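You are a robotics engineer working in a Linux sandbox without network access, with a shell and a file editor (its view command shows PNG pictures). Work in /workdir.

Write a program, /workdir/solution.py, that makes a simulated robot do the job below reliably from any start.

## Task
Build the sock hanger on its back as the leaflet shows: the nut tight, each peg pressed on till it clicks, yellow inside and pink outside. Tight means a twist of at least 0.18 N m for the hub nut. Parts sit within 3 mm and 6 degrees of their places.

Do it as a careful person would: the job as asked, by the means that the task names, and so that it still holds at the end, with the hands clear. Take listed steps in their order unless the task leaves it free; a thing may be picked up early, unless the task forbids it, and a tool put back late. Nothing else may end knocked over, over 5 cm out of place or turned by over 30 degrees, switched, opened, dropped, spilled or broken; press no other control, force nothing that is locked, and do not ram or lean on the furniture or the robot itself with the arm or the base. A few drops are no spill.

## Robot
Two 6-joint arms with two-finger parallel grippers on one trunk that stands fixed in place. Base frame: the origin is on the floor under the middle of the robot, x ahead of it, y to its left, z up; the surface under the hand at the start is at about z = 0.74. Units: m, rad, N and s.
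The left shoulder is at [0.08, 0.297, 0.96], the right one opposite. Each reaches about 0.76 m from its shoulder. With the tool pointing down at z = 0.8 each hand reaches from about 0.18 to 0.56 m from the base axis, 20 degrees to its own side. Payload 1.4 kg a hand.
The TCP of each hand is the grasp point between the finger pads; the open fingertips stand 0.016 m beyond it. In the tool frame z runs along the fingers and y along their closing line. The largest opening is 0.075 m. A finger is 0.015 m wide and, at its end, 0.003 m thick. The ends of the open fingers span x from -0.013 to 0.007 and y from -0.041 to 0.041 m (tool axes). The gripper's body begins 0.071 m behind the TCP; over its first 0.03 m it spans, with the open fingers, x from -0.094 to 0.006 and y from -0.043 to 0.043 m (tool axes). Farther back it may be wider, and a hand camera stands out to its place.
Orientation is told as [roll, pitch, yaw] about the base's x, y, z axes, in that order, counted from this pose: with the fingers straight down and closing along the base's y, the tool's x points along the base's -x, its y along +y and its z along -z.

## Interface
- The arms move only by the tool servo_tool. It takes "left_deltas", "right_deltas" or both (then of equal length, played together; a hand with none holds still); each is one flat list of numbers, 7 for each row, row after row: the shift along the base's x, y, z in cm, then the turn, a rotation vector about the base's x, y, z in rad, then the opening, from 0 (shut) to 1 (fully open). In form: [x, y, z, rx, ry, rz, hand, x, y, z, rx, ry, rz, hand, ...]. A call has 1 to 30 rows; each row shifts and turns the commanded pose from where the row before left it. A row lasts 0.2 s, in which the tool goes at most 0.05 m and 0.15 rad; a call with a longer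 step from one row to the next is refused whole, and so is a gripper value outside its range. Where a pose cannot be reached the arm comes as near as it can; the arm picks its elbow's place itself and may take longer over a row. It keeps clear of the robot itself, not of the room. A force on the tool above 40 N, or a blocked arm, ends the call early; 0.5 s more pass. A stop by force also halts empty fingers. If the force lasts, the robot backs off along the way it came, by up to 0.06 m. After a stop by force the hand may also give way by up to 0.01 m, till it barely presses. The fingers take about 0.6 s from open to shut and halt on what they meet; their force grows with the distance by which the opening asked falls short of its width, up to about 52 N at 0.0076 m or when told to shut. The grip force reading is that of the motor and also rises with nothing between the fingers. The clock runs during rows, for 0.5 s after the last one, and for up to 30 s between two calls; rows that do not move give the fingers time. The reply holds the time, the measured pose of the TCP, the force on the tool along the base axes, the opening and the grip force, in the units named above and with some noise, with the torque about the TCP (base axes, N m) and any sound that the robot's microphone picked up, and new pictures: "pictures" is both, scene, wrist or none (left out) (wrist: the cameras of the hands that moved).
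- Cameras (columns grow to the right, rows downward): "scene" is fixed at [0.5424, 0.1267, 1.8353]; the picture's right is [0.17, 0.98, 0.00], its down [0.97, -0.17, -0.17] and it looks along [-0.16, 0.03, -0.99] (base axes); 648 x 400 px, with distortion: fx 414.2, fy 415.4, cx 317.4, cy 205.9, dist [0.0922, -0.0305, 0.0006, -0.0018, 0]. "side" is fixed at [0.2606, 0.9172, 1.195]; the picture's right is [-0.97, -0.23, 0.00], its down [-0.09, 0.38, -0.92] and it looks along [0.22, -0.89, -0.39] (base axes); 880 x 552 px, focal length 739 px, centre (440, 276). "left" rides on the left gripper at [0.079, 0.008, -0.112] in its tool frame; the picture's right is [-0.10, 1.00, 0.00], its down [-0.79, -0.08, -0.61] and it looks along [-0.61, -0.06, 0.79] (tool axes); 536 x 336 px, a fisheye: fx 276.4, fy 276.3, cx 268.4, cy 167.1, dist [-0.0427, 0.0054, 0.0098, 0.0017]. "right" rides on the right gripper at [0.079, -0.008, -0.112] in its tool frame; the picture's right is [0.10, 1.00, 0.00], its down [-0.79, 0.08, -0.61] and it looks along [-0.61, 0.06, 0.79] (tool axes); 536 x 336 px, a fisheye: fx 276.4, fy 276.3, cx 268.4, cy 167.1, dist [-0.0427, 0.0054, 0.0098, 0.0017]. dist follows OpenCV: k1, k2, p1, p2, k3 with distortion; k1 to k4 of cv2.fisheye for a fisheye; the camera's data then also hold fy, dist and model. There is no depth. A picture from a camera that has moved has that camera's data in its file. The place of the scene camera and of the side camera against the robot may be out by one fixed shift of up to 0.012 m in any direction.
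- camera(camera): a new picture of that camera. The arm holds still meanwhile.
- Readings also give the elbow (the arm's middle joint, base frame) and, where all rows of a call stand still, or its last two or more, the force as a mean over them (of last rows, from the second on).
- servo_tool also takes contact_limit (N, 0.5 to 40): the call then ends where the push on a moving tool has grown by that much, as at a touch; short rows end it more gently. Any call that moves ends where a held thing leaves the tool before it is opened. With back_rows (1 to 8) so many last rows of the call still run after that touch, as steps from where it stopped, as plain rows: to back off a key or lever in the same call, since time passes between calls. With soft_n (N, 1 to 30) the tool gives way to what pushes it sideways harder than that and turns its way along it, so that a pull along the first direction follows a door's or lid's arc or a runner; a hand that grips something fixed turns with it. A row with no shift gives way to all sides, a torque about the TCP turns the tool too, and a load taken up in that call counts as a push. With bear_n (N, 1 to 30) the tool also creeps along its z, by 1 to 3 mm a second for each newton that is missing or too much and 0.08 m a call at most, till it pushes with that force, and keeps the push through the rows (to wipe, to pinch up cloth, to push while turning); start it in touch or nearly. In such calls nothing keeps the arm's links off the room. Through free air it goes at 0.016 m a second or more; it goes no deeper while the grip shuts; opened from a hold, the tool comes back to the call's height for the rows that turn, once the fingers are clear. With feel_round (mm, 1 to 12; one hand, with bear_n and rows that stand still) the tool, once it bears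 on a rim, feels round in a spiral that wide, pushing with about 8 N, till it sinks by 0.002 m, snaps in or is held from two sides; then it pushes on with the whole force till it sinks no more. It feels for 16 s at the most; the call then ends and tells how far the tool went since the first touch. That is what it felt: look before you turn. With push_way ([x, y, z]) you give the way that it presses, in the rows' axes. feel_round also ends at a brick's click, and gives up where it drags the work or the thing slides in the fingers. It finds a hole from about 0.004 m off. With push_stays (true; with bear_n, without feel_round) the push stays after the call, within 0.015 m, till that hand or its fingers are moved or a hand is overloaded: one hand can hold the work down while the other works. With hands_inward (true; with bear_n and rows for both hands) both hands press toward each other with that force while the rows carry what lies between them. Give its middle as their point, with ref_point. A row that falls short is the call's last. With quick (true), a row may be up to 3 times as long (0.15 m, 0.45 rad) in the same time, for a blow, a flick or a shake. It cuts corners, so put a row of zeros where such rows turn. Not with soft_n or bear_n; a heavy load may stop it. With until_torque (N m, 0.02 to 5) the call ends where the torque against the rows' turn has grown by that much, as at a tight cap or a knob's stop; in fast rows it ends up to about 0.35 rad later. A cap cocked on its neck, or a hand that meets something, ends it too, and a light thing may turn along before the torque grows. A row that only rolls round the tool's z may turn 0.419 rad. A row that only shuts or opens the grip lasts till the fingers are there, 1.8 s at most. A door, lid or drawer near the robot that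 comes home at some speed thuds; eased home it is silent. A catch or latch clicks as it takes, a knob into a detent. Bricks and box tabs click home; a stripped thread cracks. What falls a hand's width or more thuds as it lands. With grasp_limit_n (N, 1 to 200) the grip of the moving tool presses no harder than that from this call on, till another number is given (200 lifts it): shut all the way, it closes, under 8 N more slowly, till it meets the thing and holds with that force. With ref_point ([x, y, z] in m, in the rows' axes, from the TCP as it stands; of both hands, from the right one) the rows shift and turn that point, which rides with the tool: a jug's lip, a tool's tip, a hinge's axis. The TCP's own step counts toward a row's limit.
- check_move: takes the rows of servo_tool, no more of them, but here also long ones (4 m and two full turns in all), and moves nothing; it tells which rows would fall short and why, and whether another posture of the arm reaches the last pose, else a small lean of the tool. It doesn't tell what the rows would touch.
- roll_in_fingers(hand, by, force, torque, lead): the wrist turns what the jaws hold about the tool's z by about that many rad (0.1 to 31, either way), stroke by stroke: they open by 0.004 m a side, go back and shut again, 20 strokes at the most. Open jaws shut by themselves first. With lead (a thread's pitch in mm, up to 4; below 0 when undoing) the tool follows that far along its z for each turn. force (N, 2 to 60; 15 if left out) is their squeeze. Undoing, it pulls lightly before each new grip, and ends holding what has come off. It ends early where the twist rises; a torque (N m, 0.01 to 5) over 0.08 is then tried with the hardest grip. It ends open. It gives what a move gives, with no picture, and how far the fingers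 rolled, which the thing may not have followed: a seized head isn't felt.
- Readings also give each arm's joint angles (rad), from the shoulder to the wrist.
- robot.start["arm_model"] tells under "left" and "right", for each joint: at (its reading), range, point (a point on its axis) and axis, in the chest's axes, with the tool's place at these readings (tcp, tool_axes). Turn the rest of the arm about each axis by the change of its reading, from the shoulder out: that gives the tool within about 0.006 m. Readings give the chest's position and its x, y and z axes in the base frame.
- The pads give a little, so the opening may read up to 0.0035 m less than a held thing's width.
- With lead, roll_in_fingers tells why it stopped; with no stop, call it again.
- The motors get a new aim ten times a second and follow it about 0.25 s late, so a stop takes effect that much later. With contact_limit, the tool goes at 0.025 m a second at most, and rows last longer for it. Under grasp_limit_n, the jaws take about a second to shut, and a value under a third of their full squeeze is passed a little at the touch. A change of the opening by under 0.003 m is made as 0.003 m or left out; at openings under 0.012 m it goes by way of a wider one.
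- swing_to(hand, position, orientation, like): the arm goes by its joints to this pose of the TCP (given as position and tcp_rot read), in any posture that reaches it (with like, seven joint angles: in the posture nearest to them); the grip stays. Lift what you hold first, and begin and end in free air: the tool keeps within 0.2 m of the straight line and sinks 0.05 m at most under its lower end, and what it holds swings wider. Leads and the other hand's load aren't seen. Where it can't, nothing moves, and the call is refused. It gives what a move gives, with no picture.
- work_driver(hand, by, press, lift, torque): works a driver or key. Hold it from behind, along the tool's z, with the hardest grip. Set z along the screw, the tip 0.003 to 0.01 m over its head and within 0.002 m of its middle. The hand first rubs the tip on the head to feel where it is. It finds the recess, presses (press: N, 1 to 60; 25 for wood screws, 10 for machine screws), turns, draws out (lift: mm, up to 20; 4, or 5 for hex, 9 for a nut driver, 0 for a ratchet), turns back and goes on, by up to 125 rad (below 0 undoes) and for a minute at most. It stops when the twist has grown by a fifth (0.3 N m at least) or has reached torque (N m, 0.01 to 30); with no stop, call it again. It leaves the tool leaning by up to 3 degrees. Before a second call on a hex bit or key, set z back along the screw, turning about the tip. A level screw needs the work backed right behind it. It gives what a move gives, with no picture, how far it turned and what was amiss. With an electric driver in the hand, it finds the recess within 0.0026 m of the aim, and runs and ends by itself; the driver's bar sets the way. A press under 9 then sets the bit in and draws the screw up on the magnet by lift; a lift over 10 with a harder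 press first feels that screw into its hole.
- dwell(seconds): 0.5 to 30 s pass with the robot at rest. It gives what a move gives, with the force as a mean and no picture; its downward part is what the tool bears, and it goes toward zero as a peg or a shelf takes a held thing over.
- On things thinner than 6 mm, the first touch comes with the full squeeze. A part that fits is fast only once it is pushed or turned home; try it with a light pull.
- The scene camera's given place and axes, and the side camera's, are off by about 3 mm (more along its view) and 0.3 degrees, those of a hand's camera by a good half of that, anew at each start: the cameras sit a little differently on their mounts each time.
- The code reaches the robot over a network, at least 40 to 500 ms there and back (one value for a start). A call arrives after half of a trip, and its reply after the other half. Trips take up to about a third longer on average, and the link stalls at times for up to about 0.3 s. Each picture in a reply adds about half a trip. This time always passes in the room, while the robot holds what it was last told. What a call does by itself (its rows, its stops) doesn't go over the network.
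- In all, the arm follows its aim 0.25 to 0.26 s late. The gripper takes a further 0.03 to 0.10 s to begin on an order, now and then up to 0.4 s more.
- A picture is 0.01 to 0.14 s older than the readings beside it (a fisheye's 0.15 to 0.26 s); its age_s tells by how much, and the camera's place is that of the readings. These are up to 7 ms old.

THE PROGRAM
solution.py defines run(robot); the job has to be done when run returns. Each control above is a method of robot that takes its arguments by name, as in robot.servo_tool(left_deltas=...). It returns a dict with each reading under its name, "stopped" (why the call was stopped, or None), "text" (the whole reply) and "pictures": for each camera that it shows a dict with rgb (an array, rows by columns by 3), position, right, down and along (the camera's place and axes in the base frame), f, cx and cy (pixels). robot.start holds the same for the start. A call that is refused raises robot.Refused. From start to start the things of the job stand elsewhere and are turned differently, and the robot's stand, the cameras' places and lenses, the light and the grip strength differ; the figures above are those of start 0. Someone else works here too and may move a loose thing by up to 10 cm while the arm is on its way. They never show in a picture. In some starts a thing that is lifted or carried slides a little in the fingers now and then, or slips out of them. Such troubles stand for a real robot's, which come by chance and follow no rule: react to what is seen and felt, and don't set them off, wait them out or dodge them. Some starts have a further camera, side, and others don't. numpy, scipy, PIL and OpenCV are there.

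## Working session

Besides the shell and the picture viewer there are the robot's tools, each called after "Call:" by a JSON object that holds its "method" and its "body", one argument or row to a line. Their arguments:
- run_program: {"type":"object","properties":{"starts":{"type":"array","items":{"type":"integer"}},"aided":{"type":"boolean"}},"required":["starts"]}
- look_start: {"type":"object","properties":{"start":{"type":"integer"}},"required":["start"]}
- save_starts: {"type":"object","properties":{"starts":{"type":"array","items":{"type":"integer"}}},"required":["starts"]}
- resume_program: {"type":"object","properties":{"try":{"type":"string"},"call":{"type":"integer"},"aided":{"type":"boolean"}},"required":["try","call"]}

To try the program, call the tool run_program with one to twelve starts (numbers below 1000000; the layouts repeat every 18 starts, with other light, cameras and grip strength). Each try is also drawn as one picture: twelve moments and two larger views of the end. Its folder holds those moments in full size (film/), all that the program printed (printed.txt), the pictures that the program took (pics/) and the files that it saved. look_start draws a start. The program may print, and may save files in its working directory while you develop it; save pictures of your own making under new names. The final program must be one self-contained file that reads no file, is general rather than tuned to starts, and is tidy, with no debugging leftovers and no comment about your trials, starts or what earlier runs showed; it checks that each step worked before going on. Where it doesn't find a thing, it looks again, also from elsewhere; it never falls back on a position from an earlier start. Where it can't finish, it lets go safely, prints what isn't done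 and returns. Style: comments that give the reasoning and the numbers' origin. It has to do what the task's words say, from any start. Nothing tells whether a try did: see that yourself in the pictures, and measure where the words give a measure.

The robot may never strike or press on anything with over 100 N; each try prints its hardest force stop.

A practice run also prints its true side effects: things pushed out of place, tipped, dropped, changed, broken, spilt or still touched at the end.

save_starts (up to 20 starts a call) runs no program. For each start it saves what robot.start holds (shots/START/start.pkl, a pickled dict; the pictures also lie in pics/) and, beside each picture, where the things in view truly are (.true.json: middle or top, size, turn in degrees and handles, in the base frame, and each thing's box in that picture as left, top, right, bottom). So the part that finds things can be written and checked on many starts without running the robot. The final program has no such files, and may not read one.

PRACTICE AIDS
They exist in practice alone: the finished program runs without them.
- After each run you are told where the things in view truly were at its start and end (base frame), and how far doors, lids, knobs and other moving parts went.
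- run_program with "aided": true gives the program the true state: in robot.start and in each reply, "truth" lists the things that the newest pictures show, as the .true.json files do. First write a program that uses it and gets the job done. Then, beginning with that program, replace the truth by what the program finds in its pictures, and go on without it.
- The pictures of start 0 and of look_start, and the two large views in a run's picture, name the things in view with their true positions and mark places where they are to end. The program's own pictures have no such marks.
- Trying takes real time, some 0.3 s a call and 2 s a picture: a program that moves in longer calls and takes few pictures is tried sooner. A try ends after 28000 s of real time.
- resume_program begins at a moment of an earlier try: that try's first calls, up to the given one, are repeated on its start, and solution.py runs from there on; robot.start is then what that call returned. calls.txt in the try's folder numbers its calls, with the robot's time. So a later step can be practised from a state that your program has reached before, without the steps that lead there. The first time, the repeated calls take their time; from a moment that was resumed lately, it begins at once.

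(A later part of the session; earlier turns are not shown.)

```bash
cd /workdir; cat src/e_world.py src/f_plan.py
```

```text
# ------------------------------------------------------------------- finding and following parts

KIT = {('hub', 'teal'): 1, ('arm', 'white'): 4, ('hook', 'teal'): 1, ('disc', 'white'): 1,
       ('nut', 'red'): 1, ('peg', 'yellow'): 4, ('peg', 'pink'): 4}

# The ways in which a part can lie, the right way up first, each with the headings that look
# different. A peg tapers by 5 degrees, which is how it lies on a narrow side.
ALL_ROUND = np.arange(0, 360, 10) * DEG
UPRIGHT, OVER = np.eye(4), turn(X, np.pi)
RESTS = dict(
    hub=[(UPRIGHT, ALL_ROUND)],
    arm=[(turn(X, a * DEG), ALL_ROUND) for a in (0, 90, -90)],
    hook=[(UPRIGHT, ALL_ROUND), (OVER, ALL_ROUND)],
    disc=[(UPRIGHT, [0]), (OVER, [0])],
    nut=[(UPRIGHT, [0]), (OVER, [0]), (turn(X, 90 * DEG), ALL_ROUND[::2])],
    peg=[(UPRIGHT, ALL_ROUND[:18:2]), (turn(Y, 95 * DEG), ALL_ROUND),
         (turn(Y, 90 * DEG) @ turn(Z, 90 * DEG), ALL_ROUND)])

# What the gripper hides from its own camera, with a margin for the camera's seat.
FINGERS = {side: Solid(finger_pieces(side, 0, 1.5), spacing=50) for side in (1, -1)}
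PALM = Solid([block(-94, 10, 66, -100, -60)], spacing=50)


def tilt(T):
    return np.arccos(np.clip(T[..., 2, 2], -1, 1))


def distance_to(mask):
    return cv2.distanceTransform(np.uint8(~mask), cv2.DIST_L2, 5)


def difference(solid, A, B):
    """How far the solid's shape at one pose stands off that at the other."""
    a, b = carry(A, solid.corners), carry(B, solid.points)
    return np.linalg.norm(a[:, None] - b, axis=2).min(1).max()


class World:
    """The mat, the parts and the hands, kept up to date from the pictures."""
    MAT_ERROR = spread(2, 0.4)  # the cloth's edge is soft
    FARTHEST = 0.42             # from farther away a 6 mm hole is less than 4 pixels wide

    def __init__(self, robot):
        self.robot, self.state = robot, Filter()
        self.hands = [Hand(robot, name, self.state) for name in ('left', 'right')]
        self.mat = Part(self.state, 'mat', 'blue')
        # One spare of each sort, so that a false sighting doesn't keep a real part from being
        # entered. The hub can't be mistaken.
        self.parts = [Part(self.state, *sort) for sort, count in KIT.items()
                      for _ in range(count + (sort[0] != 'hub'))]
        self.last_seen = {}
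        self.bare = np.zeros(GRID.shape[:2], bool)  # where a picture has shown table or mat

    def known(self):
        return [part for part in self.parts if part.T is not None]

    def missing(self):
        """The sorts of which too few are known."""
        known = [part.sort for part in self.known()]
        return [sort for sort, count in KIT.items() if known.count(sort) < count]

    def forget(self, part):
        """It isn't where it was thought to be."""
        self.last_seen[part.sort] = part.middle()
        part.T = part.carrier = None

    def off_mat(self, points):
        """How far the points lie outside the mat's edge; below zero on it."""
        return (np.abs(carry(inverse(self.mat.T), points)[..., :2]) - MAT_HALF).max(-1)

    def ground(self, points):
        return np.where(self.off_mat(points) < 0, MAT_TOP, TABLE_TOP)

    def set_down(self, solid, T):
        """The pose moved up or down till it stands on the mat or the table."""
        corners = carry(T, solid.corners)
        return raised(T, (self.ground(corners) - corners[..., 2]).max(-1))

    def on_edge(self, part, T):
        off = self.off_mat(carry(T, part.solid.corners))
        return off.min() < 4 * MM and off.max() > -4 * MM

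    def doubt(self, part, T, shift, angle):
        """Covariance of a part at rest: it lies level unless it reaches across the mat's edge."""
        if self.on_edge(part, T):
            lean = min(12, 0.35 / part.solid.radius)  # the 7 mm step tips small parts most
            return spread([shift, shift, 3], [lean, lean, angle])
        if part.kind == 'peg' and tilt(T) < 0.5:  # on its holder pin it may stand a bit high
            return spread([shift, shift, 0.3], [0.7, 0.7, 2 * angle])
        return spread([shift, shift, 0.2], [0.3, 0.3, angle])

    def lay(self, part, shift, angle):
        """Enters a loose part as having come to rest about where it is."""
        T = part.T
        if not self.on_edge(part, T):
            rest = max((rest for rest, _ in RESTS[part.kind]), key=lambda rest: T[2, :3] @ rest[2, :3])
            level = rot(rotvec((T @ inverse(rest))[:3, :3]) * Z)
            T = pose(part.middle(), level) @ rest @ pose(-part.solid.middle)
        part.put(self.set_down(part.solid, T), self.doubt(part, T, shift, angle))

    def find_mat(self, view):
        """Takes the largest blue patch for the mat."""
        _, labels, stats, _ = cv2.connectedComponentsWithStats(
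            np.uint8(view.colours['blue'] > 0.5))
        if len(stats) < 2:
            return False
        pixels = np.argwhere(labels == 1 + stats[1:, cv2.CC_STAT_AREA].argmax())[:, ::-1]
        centre, size, angle = cv2.minAreaRect(np.float32(view.at_height(pixels, MAT_TOP)[:, :2]))
        missing = np.abs(2 * MAT_HALF - np.sort(size)) / 2 / MM  # part of it may be out of view
        if missing.max() > 100:
            return False
        angle = wrap(2 * (angle + 90 * (size[0] > size[1])) * DEG) / 2
        self.mat.put(pose([*centre, MAT_TOP]) @ turn(Z, angle),
                     spread([*(missing + 4), 0], [0, 0, 0.5]))
        return True

    def note_bare_ground(self, view):
        pixels = view.project(GRID)
        bare = view.shows(pixels) & (look_up(view.colours['ground'], pixels) > 0.7)
        # The leaflet's drawings have specks of the same colours.
        self.bare |= cv2.morphologyEx(np.uint8(bare), cv2.MORPH_OPEN, np.ones((9, 9))) > 0

    def on_table(self):
        """The cells with some bare ground near them."""
        return cv2.blur(np.float32(self.bare), (31, 31)) > 0.6

    def see(self, view, hand):
        """Takes in a picture from a hand's camera. Returns each known part's fit to it."""
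        view.T = hand.camera(view)
        self._align(view, hand)
        fits = self._follow(view, hand)
        self._discover(view, hand, fits)
        self.note_bare_ground(view)
        return fits

    @staticmethod
    def _gripper(hand):
        return [(solid, hand.T @ pose([0, side * hand.width / 2, 0]))
                for side, solid in FINGERS.items()] + [(PALM, hand.T)]

    def blockers(self, view, hand, T, part):
        """The solids that may hide some of a part at that pose."""
        found = self._gripper(hand)
        sight = carry(T, part.solid.middle) - view.T[:3, 3]
        for other in self.known():
            aside = np.linalg.norm(np.cross(other.middle() - view.T[:3, 3], unit(sight)))
            if other is not part and aside < other.solid.radius + part.solid.radius:
                found.append((other.solid, other.where()))
        return found

    def _relative(self, view, hand, part):
        at = part.middle()
        return part.jacobian(at) - hand.jacobian(at, view)

    def _model_error(self, view, part):
        """No single picture is believed more closely than to half a pixel."""
        if part is self.mat:
            return self.MAT_ERROR
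        blur, axes = 0.5 * view.distance(part.middle()) / view.f[0], twist_axes(part.where()[:3, :3])
        return axes @ np.diag(np.r_[blur, blur, blur, blur / part.solid.levers] ** 2) @ axes.T

    def _fit(self, view, hand, part):
        T, covariance = part.where(), self.state.covariance(self._relative(view, hand, part))
        return Fit(view, part.solid, part.colour, T, covariance + self._model_error(view, part),
                   self.blockers(view, hand, T, part))

    def _learn(self, view, hand, part, fit):
        error = self._model_error(view, part) * max(1, 0.7 / max(fit.support, 0.1)) ** 4
        soften = np.linalg.inv(np.eye(6) + fit.information @ error)
        self.state.correct(self._relative(view, hand, part),
                           soften @ fit.information, soften @ fit.pull)
        view.T = hand.camera(view)

    def _align(self, view, hand):
        """First sets the camera right on the mat's outline, which can't be mistaken."""
        before = self.state.P
        for _ in range(2):  # the second time from close by, where the model is linear
            self.state.P = before
            fit = self._fit(view, hand, self.mat)
            if fit.support > 0.3:
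                self._learn(view, hand, self.mat, fit)

    def _follow(self, view, hand):
        """Fits the known parts, the best seen first."""
        fits = {}
        for part in sorted(self.known(), key=lambda part: view.distance(part.middle()) ** 2
                           / part.solid.radius):
            distance = view.distance(part.middle())
            if distance > self.FARTHEST:
                continue
            fit = self._fit(view, hand, part)
            if part.carrier is hand:
                fit = self._allow_for_slide(view, hand, part, fit)
            if part.carrier is None and fit.seen > 0.7:
                # Look-alike poses are weighed anew when the view is better or the fit is poor.
                if fit.seen / distance > 1.1 * part.clearest or not fit.good:
                    fit = self._review(view, hand, part, fit)
            fits[part] = fit
            if fit.good:
                self._learn(view, hand, part, fit)
            elif fit.seen > 0.6 and fit.support < 0.25 and part.carrier is None:
                self.forget(part)
        return fits

    def _allow_for_slide(self, view, hand, part, fit):
        """Takes a held part to have slid between the pads if that fits the picture better."""
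        before = self.state.P.copy()
        part.loosen(spread([4, 0.1, 4], [0.2, 6, 0.2]), np.zeros(3))
        slid = self._fit(view, hand, part)
        if slid.score > max(fit.score, 0) * 1.1 + 6:
            return slid
        self.state.P = before
        return fit

    def _review(self, view, hand, part, fit):
        blob = (view.silhouette(part.solid, fit.T) > 0) & (view.colours[part.colour] > 0.5)
        found = blob.sum() > 30 and self._identify(
            view, hand, [part], blob, self._explained(view, hand, part))
        if found and found[1].score > fit.score + 3:
            if difference(part.solid, found[1].T, fit.T) > 2.5 * MM:
                return self._adopt(view, hand, *found)
        if fit.good:
            part.clearest = fit.seen / view.distance(part.middle())
        return fit

    def _explained(self, view, hand, but=None):
        """The pixels that show the gripper, a known part or nothing."""
        mask = np.zeros(view.size[::-1], np.uint8)
        for solid, T in self._gripper(hand):
            view.silhouette(solid, T, mask)
        for part in self.known():
            if part is not but:
                view.silhouette(part.solid, part.where(), mask)
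        return (distance_to(mask > 0) < 2.5) | ~view.shows(view.pixels)

    def _discover(self, view, hand, fits):
        """Looks for the parts that are not known, blob by blob, the largest first."""
        spots = view.at_height(view.pixels, MAT_TOP)
        distance = view.distance(spots)
        near = (distance < self.FARTHEST) & (view.T[2, 3] - MAT_TOP > 0.5 * distance)
        scale = distance / view.f[0]
        while len(self.known()) < len(self.parts):
            missing = {part.sort: part for part in self.parts[::-1] if part.T is None}.values()
            hidden = self._explained(view, hand)
            # No part is wider than 9 cm; what covers more is the leaflet, the basket or the floor.
            bulky = distance_to((view.colours['ground'] > 0.5) | hidden) * scale > 0.055
            usable = near & ~hidden & (distance_to(bulky) * scale > 0.055)
            blobs = [(colour, blob) for colour in sorted({part.colour for part in missing})
                     for blob in view.blobs(colour, usable) if (scale[blob] ** 2).sum() > 120e-6]
            for colour, blob in sorted(blobs, key=lambda entry: -entry[1].sum()):
                parts = [part for part in missing if part.colour == colour]
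                found = self._identify(view, hand, parts, blob, hidden)
                if found:
                    fits[found[0]] = self._adopt(view, hand, *found)
                    self._learn(view, hand, found[0], fits[found[0]])
                    break
                near &= ~blob
            else:
                return

    def _shapes(self, part, spot):
        """The ways in which the part may lie there, about its middle."""
        shapes = [turn(Z, headings) @ rest for rest, headings in RESTS[part.kind]]
        if part.kind == 'nut' and abs(self.off_mat(spot)) < 0.02:  # it may lean on the mat's edge
            inside = carry(inverse(self.mat.T), spot)[:2]
            k = np.argmax(np.abs(inside) - MAT_HALF)
            edge = np.cross(Z, self.mat.T[:3, k] * np.sign(inside[k]))
            shapes.append(turn(edge, np.array([20, 40]) * DEG))
        return np.vstack(shapes) @ pose(-part.solid.middle)

    def _guesses(self, view, part, blob, hidden):
        """Poses of a part on a blob of its colour, each with how well the outlines agree."""
        solid, centre = part.solid, np.argwhere(blob).mean(0)[::-1]
        spot = view.at_height(centre, MAT_TOP + 8 * MM)
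        reach = int(1.3 * solid.radius / view.distance(spot) * view.f[0]) + 6
        x, y, w, h = cv2.boundingRect(np.uint8(blob))
        evidence = np.pad((2 * view.colours[part.colour] - 1) * ~hidden, reach)
        evidence = evidence[y:y + h + 2 * reach, x:x + w + 2 * reach]
        for shape in self._shapes(part, spot):
            z = carry(self.set_down(solid, pose(spot) @ shape), solid.middle)[2]
            inside = view.silhouette(solid, pose(view.at_height(centre, z)) @ shape,
                                     np.zeros((2 * reach + 1,) * 2, np.uint8), centre - reach)
            around = cv2.dilate(inside, np.ones((9, 9))) - cv2.dilate(inside, np.ones((3, 3)))
            template = np.float32(inside / inside.sum() - around / max(1, around.sum())) / 2
            _, best, _, shift = cv2.minMaxLoc(cv2.matchTemplate(evidence, template, cv2.TM_CCORR))
            T = pose(view.at_height(np.add(shift, (x, y)), z)) @ shape
            yield best, part, self.set_down(solid, T)

    def _identify(self, view, hand, parts, blob, hidden):
        """Which of these parts the blob is, and how it lies: (part, fit) or None."""
        guesses = [guess for part in parts for guess in self._guesses(view, part, blob, hidden)]
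        least = max(0.4, max(guess[0] for guess in guesses) - 0.12)
        found = []
        for score, part, T in guesses:
            if score > least:
                fit = Fit(view, part.solid, part.colour, T, self.doubt(part, T, 3, 5)
                          + spread(1, 0.4), self.blockers(view, hand, T, part))
                if fit.good and fit.seen > 0.7:
                    # A part has mat or table round it; the basket's rim and the leaflet don't.
                    around = fit.edges.across(np.array([6.]), fit.edges.outline)
                    ground, unseen = (look_up(np.float32(image), around) > 0.4
                                      for image in (view.colours['ground'], hidden))
                    taken = hidden[view.silhouette(part.solid, fit.T) > 0].mean()
                    if ground.mean() > 0.55 and (ground | unseen).mean() > 0.72 and taken < 0.4:
                        found.append((part, fit))
        return max(found, key=lambda entry: entry[1].score, default=None)

    def _adopt(self, view, hand, part, fit):
        part.T = fit.T
        self.lay(part, 4, 5)
        part.clearest = fit.seen / view.distance(part.middle())
        return self._fit(view, hand, part)


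# ---------------------------------------------------------------------------------- planning

HOVER = 0.05  # a part is taken and put from straight above, through this height
SKINS = {kind: SOLIDS[kind].skin(1.5) for kind, _ in KIT}
SPARSE_SKINS = {kind: SOLIDS[kind].skin(5) for kind, _ in KIT}

# The gripper's body, the wrist behind it, and the camera on its stalk.
BODY_POINTS = Solid([block(-94, 8, 45, -101, -66), cylinder(38, -200, -101, 12, -44),
                     block(0, 62, 15, -140, -105), block(62, 108, 28, -145, -100)]).skin(12)
FINGER_POINTS = Solid(finger_pieces(1, 0), spacing=4).points


def gripper_points(opening):
    finger = FINGER_POINTS + Y * opening / 2
    return np.vstack([finger, finger * [1, -1, 1], BODY_POINTS])


class Grips:
    """The tool's poses, in a part's frame, that hold it well; each with its width and a cost."""
    LEANS = np.arange(-0.9, 0.91, 0.15)  # about the closing line, so the pads stay on the faces
    ROOM = 14 * MM                       # the fingers come down this much wider than the part

    def __init__(self, *families):
        rows = []
        for frame, x, z, headings, width, cost in families:
            for lean in self.LEANS:
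                # The fingertip is 14 mm wide; its lower corner is to reach down to z.
                tip = pose([0, 0, (z + 7 * abs(np.sin(lean))) * MM], rot(lean * Y) @ DOWN)
                rows += [(frame @ pose(x * MM * X) @ T @ tip @ pose(-16 * MM * Z), width * MM, cost)
                         for T in turn(Z, np.array(headings) * DEG)]
        self.T, self.width, self.cost = map(np.array, zip(*rows))


# Bars are held near the hole, which then is in view and hardly moves if they turn in the fingers.
ACROSS, ANY_WAY = (0, 180), range(0, 360, 20)
GRIPS = dict(
    hub=Grips((UPRIGHT, 0, 6, ANY_WAY, 16, 0)),
    arm=Grips(*[(UPRIGHT, x, 3, ACROSS, 12.7, cost) for x, cost in ((36, 0), (50, 0.3), (90, 2))],
              *[(pose(BAR_TOP / 2 * MM * Z) @ turn(X, a * DEG), 64, -3.5, ACROSS, BAR_TOP, 0)
                for a in (90, -90)]),
    hook=Grips((UPRIGHT, 27, 3, ACROSS, 12.7, 0)),
    disc=Grips((UPRIGHT, 0, 4.5, ANY_WAY, 29.4, 0)),
    nut=Grips((UPRIGHT, 0, 3, ANY_WAY, 25.6, 0)),
    peg=Grips((UPRIGHT, 0, 38, ACROSS, 10.8, 0), (UPRIGHT, 0, 38, (90, 270), 14.3, 0)))

# The turns about its own upright axis that leave a part the same.
SPINS = {kind: turn(Z, np.arange(n) * 2 * np.pi / n)
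         for kind, n in dict(hub=1, arm=1, hook=1, disc=18, nut=18, peg=2).items()}


def cells(points):
    k = np.rint((points[..., :2] - GRID[0, 0, :2]) / CELL).astype(int)
    return np.clip(k[..., 0], 0, GRID.shape[0] - 1), np.clip(k[..., 1], 0, GRID.shape[1] - 1)


def widened(heights, margin):
    size = 2 * int(margin / CELL) + 1
    return cv2.dilate(heights, cv2.getStructuringElement(cv2.MORPH_ELLIPSE, (size, size)))


def reach_cost(hand, T, rise=HOVER):
    """Low where the arm has room in all joints, there and above, and the tool is about upright."""
    room = np.minimum(hand.solve(T)[1], hand.solve(raised(T, rise))[1])
    return np.where(room > 0.02, 0.1 / (np.abs(room) + 0.05) + 2 * (1 + T[..., 2, 2]), np.inf)


class Relief:
    """How high things stand, as the world is now: the ground, bulky things and the parts."""

    def __init__(self, world, but=None):
        self.world, self.but = world, but
        self.ground = np.float32(world.ground(GRID))
        parts = np.zeros_like(self.ground)
        for part in world.known():
            if part is not but and not isinstance(part.carrier, Hand):
                points = carry(part.where(), SKINS[part.kind])
                np.maximum.at(parts, cells(points), np.float32(points[:, 2]))
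        # Beyond the mat's middle, what is neither bare nor small is the leaflet's easel, which
        # rises at 55 degrees, or the basket, whose rim is 8 cm up.
        covered = ~world.bare & (world.off_mat(GRID) > 0) & (GRID[..., 0] > world.mat.T[0, 3])
        covered &= distance_to(parts > 0) * CELL > 0.012
        depth = distance_to(distance_to(distance_to(~covered) * CELL > 0.04) * CELL > 0.04) * CELL
        bulky = np.where(depth > 0, TABLE_TOP + np.clip(0.03 + 1.6 * depth, 0.08, 0.33), 0)
        self.things = np.maximum(parts, np.float32(bulky))
        self.tight, self.wide = (np.maximum(self.ground, widened(self.things, margin))
                                 for margin in (4 * MM, 14 * MM))

    def grip_costs(self, hand, kind, poses):
        """For each pose of a part and each grip, the cost of having the hand there."""
        grips = GRIPS[kind]
        T = poses[..., None, :, :] @ grips.T
        costs = reach_cost(hand, T)
        for width in np.unique(grips.width):
            some = np.isfinite(costs) & (grips.width == width)
            points = gripper_points(width + Grips.ROOM)
            costs[some] += np.concatenate([self._crowding(carry(chunk, points)) for chunk
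                                           in np.array_split(T[some], 1 + some.sum() // 300)])
        return costs

    def _crowding(self, points):
        at, z = cells(points), points[..., 2]
        near = (z < np.where(self.wide[at] > MAT_TOP + MM, self.wide[at] + 0.008, 0)).any(-1)
        return np.where((z < self.tight[at] - MM).any(-1), np.inf, 0.7 * near)

    def clear(self, T, points, margin):
        points = carry(T, points)
        return (points[..., 2] > self.wide[cells(points)] + margin).all(-1)

    def route(self, hand, T, points):
        """A path of the joints to a pose: straight up as far as need be, across, and down."""
        def line(a, b):
            return np.linspace(a, b, int(np.abs(b - a).max() / 0.012) + 2)

        for vias in ([], [hand.home]):
            for level in np.arange(0.78, 1.05, 0.02):
                up, down = (hand.solve(raised(end, np.linspace(0, max(0, level - end[2, 3]), 30)))[0]
                            for end in (hand.T, T))
                corners = [up[-1], *vias, down[-1]]
                across = np.vstack([line(a, b) for a, b in zip(corners, corners[1:])])
                if self.clear(hand.tool_at(across[::2]), points, 0.015).all():
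                    return [up, across, down[::-1]]
        raise Mishap('there is no free way for the hand')

    def free_spots(self, kind, keep_off, count):
        """Places where a part can lie flat, on the mat or the table, with room for the fingers."""
        x, y, angle = np.random.default_rng(1).uniform(-1, 1, (3, 12000))
        centres = self.world.mat.T[:3, 3] + np.c_[0.2 * x - 0.06, 0.4 * y, 0 * x]
        T = pose(centres) @ turn(Z, np.pi * angle) @ pose(-SOLIDS[kind].middle * [1, 1, 0])
        points = carry(T, SPARSE_SKINS[kind][::7])
        off = self.world.off_mat(points)
        taken = self.things > 0
        taken[cells(keep_off)] = True
        free = distance_to(taken | ~(self.world.bare | (np.abs(self.world.off_mat(GRID)) < 0.012))) * CELL
        level = (off.max(1) < -6 * MM) | (off.min(1) > 8 * MM)
        T = T[level & (free[cells(points)].min(1) > 0.02)][:count]
        return self.world.set_down(SOLIDS[kind], T)


class Plan:
    """The cheapest hand, grip and target for moving a part in one go."""

    def __init__(self, relief, part, targets, target_costs=0):
        self.part, self.cost, grips = part, np.inf, GRIPS[part.kind]
        for hand in relief.world.hands:
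            pick = relief.grip_costs(hand, part.kind, part.where()) + grips.cost + part.spoilt[hand]
            if np.isfinite(pick).any() and len(targets):
                costs = pick + relief.grip_costs(hand, part.kind, targets)
                costs += np.reshape(target_costs, (-1, 1))
                if costs.min() < self.cost:
                    self.index, self.number = np.unravel_index(costs.argmin(), costs.shape)
                    self.cost, self.hand, self.target = costs.min(), hand, targets[self.index]
                    self.grip, self.width = grips.T[self.number], grips.width[self.number]
```

```bash
cd /workdir; cat src/g_skills.py src/h_job.py; cat dev/rec.py dev/main1.py dev/main2.py dev/build.py
```

```text
# -------------------------------------------------------------------- looking, taking and putting

class Worker:
    """What the hands can do with any part."""
    CLOSE_LOOK = 0.21  # from here the longest part just fits in above the fingers

    def __init__(self, robot):
        self.robot, self.world = robot, World(robot)
        self.hands, self.active = self.world.hands, None

    def held(self, hand):
        return next((part for part in self.world.known() if part.carrier is hand), None)

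    def move(self, hand, steps, rest=0, **options):
        """Plays rows that should meet nothing unforeseen."""
        reply = hand.play(steps, rest, **options)
        self.check_grip(hand)
        if reply['stopped']:
            raise Mishap(f'the {hand.name} arm was stopped: {reply["stopped"]}')
        return reply

    def check_grip(self, hand):
        part = self.held(hand)
        if part and hand.width < 7 * MM:  # the thinnest grip reads 10 mm
            self.world.forget(part)
            raise Mishap(f'the {part} slipped out')

    def settle(self, hand, T, within=2 * MM, at=np.zeros(3), pace=0.015, tries=5):
        """Goes straight to a pose, then corrects till that point of the tool is near enough.

        The joints stick and then jump by about 1 mm, so full corrections would overshoot.
        """
        for k in range(tries):
            miss = np.linalg.norm(carry(T, at) - carry(hand.T, at))
            if miss < within and np.linalg.norm(rotvec(T[:3, :3] @ hand.T[:3, :3].T)) < DEG:
                return
            self.move(hand, hand.steps_to(T, pace) * (1 if miss > 2.5 * MM else 0.6))
        if np.linalg.norm(carry(T, at) - carry(hand.T, at)) > within + 4 * MM:
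            raise Mishap(f'the {hand.name} arm falls short')

    def go(self, hand, T):
        """Goes through free air to a pose, with the other arm out of the way."""
        if self.active not in (None, hand):
            self.park()
        self.active, part = hand, self.held(hand)
        points = gripper_points(max(hand.opening, hand.width))
        if part:
            points = np.vstack([points, carry(part.T, SPARSE_SKINS[part.kind])])
        self.move(hand, hand.steps_along(*Relief(self.world).route(hand, T, points)))

    def park(self):
        if self.active:
            self.go(self.active, self.active.parked)
        self.active = None

    def look(self, hand):
        reply = self.move(hand, [], rest=1, pictures='wrist')
        return self.world.see(View(reply['pictures'][hand.name]), hand)

    def look_at(self, spot, distance, hands=None, yaw=0):
        """Looks at a spot from about that far, if a free hand can get there."""
        # 17 degrees off the tool's axis is the middle of what the fingers leave of the picture.
        ahead = np.array([0.079, 0, -0.112]) + distance * (rot(-17 * DEG * Y) @ Z)
        yaws, leans = np.meshgrid(np.arange(-1.2, 1.21, 0.2), np.arange(-0.15, 0.7, 0.1))
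        T = (pose(spot) @ turn(Z, yaws.ravel()) @ turn(-Y, leans.ravel()) @ pose(R=DOWN)
             @ pose(-ahead))
        relief, points = Relief(self.world), gripper_points(Hand.FULL_OPENING)
        wish = np.where(relief.clear(T, points, 0.015), 0.5 * np.abs(yaws.ravel() - yaw), np.inf)
        options = [(reach_cost(hand, T, 0) + wish + 0.3 * (hand is not self.active), hand)
                   for hand in hands or self.hands if not self.held(hand)]
        costs, hand = min(options, key=lambda option: option[0].min())
        if np.isfinite(costs.min()):
            hand.opening = Hand.FULL_OPENING
            self.go(hand, T[costs.argmin()])
            self.look(hand)

    def survey(self):
        """Finds the mat from overhead, then lets each hand look over its half of it.

        Seeing the same things from several sides also shows each arm's errors.
        """
        for hand in self.hands:  # they start well above the table
            path = np.linspace(hand.q, hand.solve(hand.parked)[0], 150)
            self.move(hand, hand.steps_along(path))
        for _ in range(3):
            view = View(self.robot.camera(camera='scene')['pictures']['scene'])
            if self.world.find_mat(view):
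                break
        else:
            raise Mishap('the mat is not to be seen')
        self.world.note_bare_ground(view)
        for hand in self.hands:
            for x, y, yaw in ((-0.08, 0.3, 0.2), (0.1, 0.33, 0.3), (0.1, 0.1, -0.55), (-0.11, 0.1, 0)):
                self.look_at(self.world.mat.T[:3, 3] + [x, y * hand.side, 0], 0.31, [hand],
                             yaw * hand.side)

    def find_missing(self):
        """Looks all over the table, first where they were last seen, till all parts are known."""
        world = self.world
        for yaw in (0, 0.7, -0.7):
            spots = [world.mat.T[:3, 3] + [x, y, 0] for x in (-0.18, -0.06, 0.06, 0.18)
                     for y in np.arange(-0.4, 0.41, 0.16)]
            spots += [np.r_[spot[:2], MAT_TOP] for spot in world.last_seen.values()]
            while spots and world.missing():
                # Most promising is what has shown neither bare ground nor a known thing.
                strange = ~world.bare & (Relief(world).wide < MAT_TOP + MM) & world.on_table()
                promise = np.array([strange[np.linalg.norm(GRID - spot, axis=2) < 0.1].mean()
                                    for spot in spots])
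                if world.missing()[0] in world.last_seen:
                    promise -= np.linalg.norm(spots - world.last_seen[world.missing()[0]], axis=1)
                self.look_at(spots.pop(promise.argmax()), 0.27, yaw=yaw)
        if world.missing():
            raise Mishap('not to be found: ' + ', '.join(f'{c} {k}' for k, c in world.missing()))

    def inspect(self, part):
        """Makes sure from close by how a part lies."""
        for yaw in (0, 0.7):
            if part.T is not None and part.clearest < 0.8 / self.CLOSE_LOOK:
                self.look_at(part.middle(), self.CLOSE_LOOK, yaw=yaw)

    def take(self, plan):
        """Picks a part up. Returns False, with nothing touched, if it turns out to lie otherwise."""
        hand, part = plan.hand, plan.part
        planned, hand.opening = part.where() @ plan.grip, Hand.FULL_OPENING
        self.go(hand, raised(planned, HOVER))
        for height in (0.018, 0):  # a look from each level, since the part may be moved meanwhile
            fit = self.look(hand).get(part)
            if part.T is None:
                return False
            T = part.where() @ plan.grip
            change = twist_between(planned, T, planned[:3, 3])
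            if np.linalg.norm(change[:3]) > 0.012 or np.linalg.norm(change[3:]) > 15 * DEG:
                return False
            if height and not fit.good:
                part.clearest = 0
                raise Mishap(f'the {part} is not clearly seen')
            hand.opening = plan.width + Grips.ROOM
            self.settle(hand, raised(T, height), 1.2 * MM)
        hand.opening = 0
        self.move(hand, [], rest=1)
        if abs(hand.width + MM - plan.width) > 3 * MM:  # the pads give by about 1 mm
            part.clearest = 0
            raise Mishap(f'the fingers shut to {hand.width / MM:.0f} mm on the {part}')
        # The fingers centre the part and turn its faces to theirs; the rest stays as it was seen.
        part.give_to(hand)
        part.loosen(spread([0.5, 2, 0.5], [2, 1, 3]), np.zeros(3))
        part.tie(inverse(plan.grip), spread([10, 0.4, 10], [1, 20, 1]), np.zeros(3))
        self.settle(hand, raised(hand.T, 0.025), 6 * MM, pace=0.01)
        return True

    def look_at_load(self, part):
        """Looks at a held part, which may have slid in the fingers, and at what is below it."""
        fits = self.look(part.carrier)
        if not fits[part].good:
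            raise Mishap(f'the {part} is not clearly seen in the fingers')
        return fits

    def let_go(self, hand, carrier=None):
        """Opens just wide enough to clear the part, and draws up."""
        part = self.held(hand)
        if part:
            part.give_to(carrier)
            part.loosen(spread(1, 1.5))
        hand.opening = min(hand.width + 12 * MM, Hand.FULL_OPENING)
        hand.play([], rest=2)
        self.settle(hand, raised(hand.T, 0.04), 0.01)

    def put_down(self, part, target):
        """Lays a held part on the mat or the table."""
        hand = part.carrier
        self.go(hand, raised(target, HOVER) @ inverse(part.T))
        self.look_at_load(part)
        self.settle(hand, raised(target, 6 * MM) @ inverse(part.T), 1.5 * MM)
        self.move(hand, hand.steps_to(raised(target, -MM) @ inverse(part.T), 4 * MM))
        self.let_go(hand)
        self.world.lay(part, 2, 3)
        hand.opening = Hand.FULL_OPENING
        self.move(hand, [], rest=1)
        self.look(hand)


# ----------------------------------------------------------------------------------- the job

# Where each kind of part ends up on the hub, and how far above that it begins to engage.
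ON_HUB = dict(
    arm=turn(Z, np.array(ARM_SLOTS) * DEG) @ pose(PIN_CIRCLE * MM * X),
    hook=pose([PIN_CIRCLE * MM * X]),
    disc=pose([HEAD_TOP * MM * Z]),
    nut=pose([(HEAD_TOP + 13) * MM * Z]))
ON_ARM = {colour: pose(np.array([x, 0, BAR_TOP]) * MM) for colour, x in STUDS.items()}
ENTRY = dict(arm=10.2 * MM, hook=10.2 * MM, disc=21.9 * MM, nut=8.9 * MM, peg=7.9 * MM)

# The whole hanger, in the hub's frame.
HANGER = np.vstack([SPARSE_SKINS['hub']] + [carry(T, SPARSE_SKINS[kind]) for kind in ('arm', 'hook')
                                            for T in ON_HUB[kind]])


class Job(Worker):
    """The leaflet's steps."""

    def __init__(self, robot):
        super().__init__(robot)
        self.hub, self.station = self.world.parts[0], None

    def loose(self, kind=None, colour=None):
        return [part for part in self.world.known() if part.carrier is None
                and kind in (None, part.kind) and colour in (None, part.colour)]

    def choose_station(self):
        """The place for the hub at which the hands best reach the nut and all the studs.

        The arms lie diagonally, so that the mat is under each stud when its peg is pressed on.
        """
        x, y, quarter = (a.ravel() for a in np.meshgrid(
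            (-0.018, 0, 0.018), np.arange(-0.12, 0.121, 0.02), range(4), indexing='ij'))
        stations = self.world.mat.T @ pose(np.c_[x, y, 0 * x]) @ turn(Z, quarter * np.pi / 2)

        def costs(kind, start, targets):
            grips, targets = GRIPS[kind], targets[..., None, :, :] @ SPINS[kind]
            return np.min([(reach_cost(hand, start @ grips.T) + grips.cost + reach_cost(
                hand, targets[..., None, :, :] @ grips.T)).min((-1, -2)) for hand in self.hands], 0)

        # Studs and nut lie the same whichever way the hook points.
        total = []
        for T in stations[::4]:
            turning = T @ ON_HUB['nut'] @ SPINS['nut'] @ pose(0.02 * Z, DOWN)
            cost = min(np.sort(reach_cost(hand, turning))[3] for hand in self.hands)
            cost = min(3 * cost, 40)
            for colour, stud in ON_ARM.items():
                table = np.array([costs('peg', peg.where(), T @ ON_HUB['arm'] @ stud)
                                  for peg in self.loose('peg', colour)]).clip(0, 15)
                cost += 0.5 * table[linear_sum_assignment(table)].sum()
            total += [cost] * 4
        total += costs('hub', self.hub.where(), stations).clip(0, 5)
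        total += costs('hook', self.loose('hook')[0].where(), stations @ ON_HUB['hook']).clip(0, 4)
        outline = cKDTree(HANGER[:, :2])
        for part in self.loose():
            points = carry(inverse(stations) @ part.where(), SPARSE_SKINS[part.kind][::3])
            gap = outline.query(points[..., :2])[0].min(1)
            if part.kind == 'peg':  # it stays on its holder pin till its turn comes
                total += 50 * ramp(gap, 0.05, 0.015) ** 2
            elif part is not self.hub:
                total += 0.7 * (gap < 0.015)
        self.station = stations[total.argmin()]

    def in_the_way(self, part, target):
        """The loose parts that lie where this one, or the fingers round it, are to go."""
        outline = cKDTree(carry(target, SPARSE_SKINS[part.kind])[:, :2])
        return [other for other in self.loose() if other not in (part, self.hub) and other.kind != 'peg'
                and outline.query(carry(other.where(), SPARSE_SKINS[other.kind])[:, :2])[0].min() < 0.016]

    def move_aside(self, part, targets=None):
        """Lays a part down outside the hanger's place; if targets are given, handy for those."""
        relief, grips = Relief(self.world, part), GRIPS[part.kind]
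        spots = relief.free_spots(part.kind, carry(self.station, HANGER), 70)
        costs = 2 * np.linalg.norm(carry(spots, part.solid.middle) - part.middle(), axis=1)
        if targets is not None:
            costs += np.min([(relief.grip_costs(hand, part.kind, spots) + grips.cost
                              + relief.grip_costs(hand, part.kind, targets).min(0)).min(1)
                             for hand in self.hands], 0).clip(0, 20)
        plan = Plan(relief, part, spots, costs)
        if not np.isfinite(plan.cost):
            raise Mishap(f'the {part} is out of reach')
        if self.take(plan):
            self.put_down(part, plan.target)

    def fetch(self, part, target):
        """One move toward having the part in a hand that can take it to the target.

        Returns the plan once it is held; before that the way is cleared, or the part is laid
        down where it can be taken in a better grip.
        """
        blocking = self.in_the_way(part, target)
        moving = blocking[0] if blocking else part
        self.inspect(moving)
        if moving.T is None or self.world.missing():
            return None
        if blocking:
            return self.move_aside(moving)
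        targets = target @ SPINS[part.kind]
        plan = Plan(Relief(self.world, part), part, targets)
        if plan.cost > 6:
            return self.move_aside(part, targets)
        return plan if self.take(plan) else None

    def place_hub(self):
        if self.station is None:
            self.choose_station()
        miss = twist_between(self.hub.where(), self.station, self.hub.middle())
        if np.linalg.norm(miss[:2]) < 6 * MM and abs(miss[5]) < 3 * DEG:
            return True
        plan = self.fetch(self.hub, self.station)
        if plan:
            self.put_down(self.hub, plan.target)
        return False

    def free_seats(self, kind, colour):
        """Each free place for such a part, as (carrier, pose on it)."""
        parts = self.world.known()
        seats = ([(arm, ON_ARM[colour]) for arm in parts if arm.kind == 'arm'] if kind == 'peg'
                 else [(self.hub, T) for T in ON_HUB[kind]])
        return [(carrier, T) for carrier, T in seats if not any(
            part.carrier is carrier and part.kind == kind
            and np.linalg.norm((part.T - T)[:2, 3]) < 0.015 for part in parts)]

    def choose(self, kind, colour):
        """Shares the loose parts out among the free seats, and takes the easiest pair."""
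        parts, seats = self.loose(kind, colour), self.free_seats(kind, colour)
        table, blocked = np.zeros((2, len(parts), len(seats)))
        for i, part in enumerate(parts):
            relief = Relief(self.world, part)
            for j, (carrier, T) in enumerate(seats):
                table[i, j] = min(Plan(relief, part, carrier.where() @ T @ SPINS[kind]).cost, 8)
                blocked[i, j] = len(self.in_the_way(part, carrier.where() @ T))
        i, j = min(zip(*linear_sum_assignment(table)), key=lambda ij: table[ij] + 9 * blocked[ij])
        return parts[i], seats[j]

    def mount_next(self, kind, colour):
        """One move toward having all such parts on. Returns whether they are."""
        if not self.free_seats(kind, colour):
            return True
        part, (carrier, seat) = self.choose(kind, colour)
        plan = self.fetch(part, carrier.where() @ seat)
        if plan:
            self.mount(part, carrier, seat @ SPINS[kind][plan.index])
        return False

    def mount(self, part, carrier, seat):
        hand = part.carrier

        def tool(height):
            return raised(carrier.where() @ seat, height) @ inverse(part.T)

        # The fingers hide what is right below them, so the first look is from farther back.
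        above = tool(HOVER)
        ahead = carry(inverse(above), carrier.where()[:3, 3])[0]
        back = pose(-unit(above[:3, 0] * [1, 1, 0]) * np.clip(0.01 - ahead, 0, 0.07)) @ above
        self.go(hand, back)
        self.look_at_load(part)
        raise Stop(part, carrier, seat)

import pickle, time, traceback, os
np.set_printoptions(precision=2, suppress=True, linewidth=170)
class Stop(Exception): pass
class Rec:
    """Dev: records all calls."""
    def __init__(s, robot):
        s.robot, s.start, s.Refused, s.log, s.base = robot, robot.start, robot.Refused, [], 0
        s.log.append(('start', {}, s.pack(robot.start))); s.last = robot.start
    def pack(s, r):
        r = dict(r); r['pictures'] = {k: dict(v, rgb=cv2.imencode('.png', v['rgb'])[1].tobytes()) for k, v in r.get('pictures', {}).items()}
        return r
    def __getattr__(s, name):
        def call(**kw):
            r = getattr(s.robot, name)(**kw); s.log.append((name, kw, s.pack(r))); s.last = r if 't' in r else s.last; return r
        return call
    def n(s): return s.base + len(s.log) - 1
    def save(s): pickle.dump(s.log, open('log.pkl', 'wb'))
class _P(pickle.Pickler):
    def persistent_id(s, o):
        if isinstance(o, Rec): return ('robot',)
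        if isinstance(o, Solid): return ('solid', [k for k, v in SOLIDS.items() if v is o][0])
        if isinstance(o, type) and globals().get(o.__name__) is o and o.__module__ == Rec.__module__: return ('class', o.__name__)
class _U(pickle.Unpickler):
    def persistent_load(s, p): return s.robot if p[0] == 'robot' else SOLIDS[p[1]] if p[0] == 'solid' else globals()[p[1]]
def snapshot(robot, obj):
    os.makedirs('snap', exist_ok=True)
    with open(f'snap/{robot.n()}.pkl', 'wb') as f: _P(f).dump((robot.last['t'], obj))
def restore(robot, path):
    u = _U(open(path, 'rb')); u.robot = robot; t, obj = u.load()
    if robot is not None:
        robot.base = int(os.path.basename(path)[:-4])
        if abs(t - robot.start['t']) > 0.01: print('SNAPSHOT TIME', t, robot.start['t'])
    return obj
def overlay(w, view, hand, scale=2, parts=None):
    im = cv2.resize((255 * (view.rgb / 255) ** 0.8).astype(np.uint8), None, fx=scale, fy=scale, interpolation=cv2.INTER_CUBIC)
    for p in parts or w.known():
        e = Edges(view, p.solid, p.where(), w.blockers(view, hand, p.where(), p))
        for px, ol in zip(e.pixels, e.outline):
            cv2.circle(im, tuple(int(v) for v in ((px + 0.5) * scale - 0.5) * 16), 8, (255, 0, 0) if ol else (255, 120, 0), -1, cv2.LINE_AA, 4)
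    return im
def instrument(robot):
    os.makedirs('ov', exist_ok=True)
    trace = open('trace.txt', 'w', buffering=1)
    def say(*a): print(f'[{robot.n()} t{robot.last["t"]:.0f}]', *a, file=trace)
    see = World.see
    def see2(w, view, hand):
        t0 = time.time(); fits = see(w, view, hand)
        cv2.imwrite(f'ov/{robot.n():04d}.jpg', overlay(w, view, hand)[..., ::-1])
        say('  see', hand.name, f'{time.time() - t0:.1f}s', ' '.join(f'{p.colour[0]}{p.kind}{"*" if p.carrier is hand else ""}:{f.seen:.1f}/{f.support:.2f}' for p, f in fits.items() if f.seen > 0), 'missing', len(w.known()), w.missing()[:3])
        return fits
    World.see = see2
    def wrapm(cls, name, desc):
        f = getattr(cls, name)
        def g(s, *a, **k):
            say(name, desc(s, *a, **k)); return f(s, *a, **k)
        setattr(cls, name, g)
    def pp(T): return f'{T[:3, 3] / MM} yaw {heading(T) / DEG:.0f} tilt {tilt(T) / DEG:.0f}'
    wrapm(Worker, 'take', lambda s, p: f'{p.part} {p.hand.name} cost {p.cost:.1f} at {pp(p.part.where())} lean {180 - tilt(p.grip) / DEG:.0f} w {p.width / MM:.0f} to {pp(p.target)}')
    wrapm(Worker, 'put_down', lambda s, p, T: f'{p} {pp(T)}')
    wrapm(Worker, 'look_at', lambda s, spot, d, *a, **k: f'{spot} {d}')
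    return say

def run(robot):
    robot = Rec(robot); say = instrument(robot)
    job = Job(robot)
    try:
        try:
            job.survey()
            for step, args in ((job.place_hub, ()), (job.mount_next, ('arm', 'white'))):
                for k in range(8):
                    snapshot(robot, job)
                    job.find_missing()
                    if step(*args): break
        except Stop as e:
            snapshot(robot, (job, *e.args)); print('stop at', robot.n()); part, carrier, seat = e.args
        hand = part.carrier
        def tool(height, off=(0, 0)): return raised(carrier.where() @ seat @ pose(np.r_[off, 0] * MM), height) @ inverse(part.T)
        def rel():
            d = inverse(carrier.where() @ seat) @ part.where(); return f'{d[:3, 3] / MM} f {hand.force[2]}'
        back = hand.T
        for off in ((0, 0), (1, 0), (-1, 0), (0, 1), (0, -1), (2, 0), (-2, 0), (0, 2), (0, -2)):
            job.settle(hand, tool(0.04), 5 * MM)
            job.settle(hand, tool(0.013, off), 0.6 * MM, part.T[:3, 3], tries=6); out = f'{off} {rel()}'
            for k in range(2):
                hand.play(np.tile([0, 0, -1.5 * MM, 0, 0, 0], (4 + k, 1)), rest=1); out += ' | ' + rel()
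            print(out)
            job.settle(hand, raised(hand.T, 0.045), 8 * MM, pace=0.005)
            job.settle(hand, back, 8 * MM); job.look_at_load(part)
    except Exception: traceback.print_exc(); snapshot(robot, job)
    finally: robot.save()

def run(robot):
    robot = Rec(robot); say = instrument(robot)
    job, part, carrier, seat = restore(robot, '/workdir/runs/010_start0/snap/78.pkl')
    hand = part.carrier
    def tool(height, off=(0, 0)): return raised(carrier.where() @ seat @ pose(np.r_[off, 0] * MM), height) @ inverse(part.T)
    def rel():
        d = inverse(carrier.where() @ seat) @ part.where(); return f'{d[:3, 3] / MM} {rotvec(d[:3, :3]) / DEG} f {hand.force}'
    try:
        job.settle(hand, tool(0.05), 3 * MM)
        job.settle(hand, tool(0.05, (-60, 0)) , 3 * MM); job.look_at_load(part)
        job.settle(hand, tool(0.05), 3 * MM)
        job.settle(hand, tool(0.0135), 0.7 * MM, part.T[:3, 3], tries=6); print(rel())
        for k in range(9):
            hand.play([0, 0, -2 * MM, 0, 0, 0], rest=1); print('   down', rel())
        job.look(hand); print('look', rel())
        hand.play([0, 0, 5 * MM, 0, 0, 0], rest=1); print('   up', rel())
        job.let_go(hand, carrier); part.loosen(spread(2, 2))
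        for yaw in (0.4, -0.5, -1.2):
            job.look_at(part.where()[:3, 3], 0.165, [hand], yaw); print('seen', rel())
    except Exception: traceback.print_exc()
    finally: robot.save()
"""build.py [extra files...]: joins src/*.py (and dev extras) into solution.py"""
import sys, glob
files = sorted(glob.glob('/workdir/src/[a-z]_*.py')) + sys.argv[1:]
open('/workdir/solution.py', 'w').write(''.join(open(f).read() for f in files))
```

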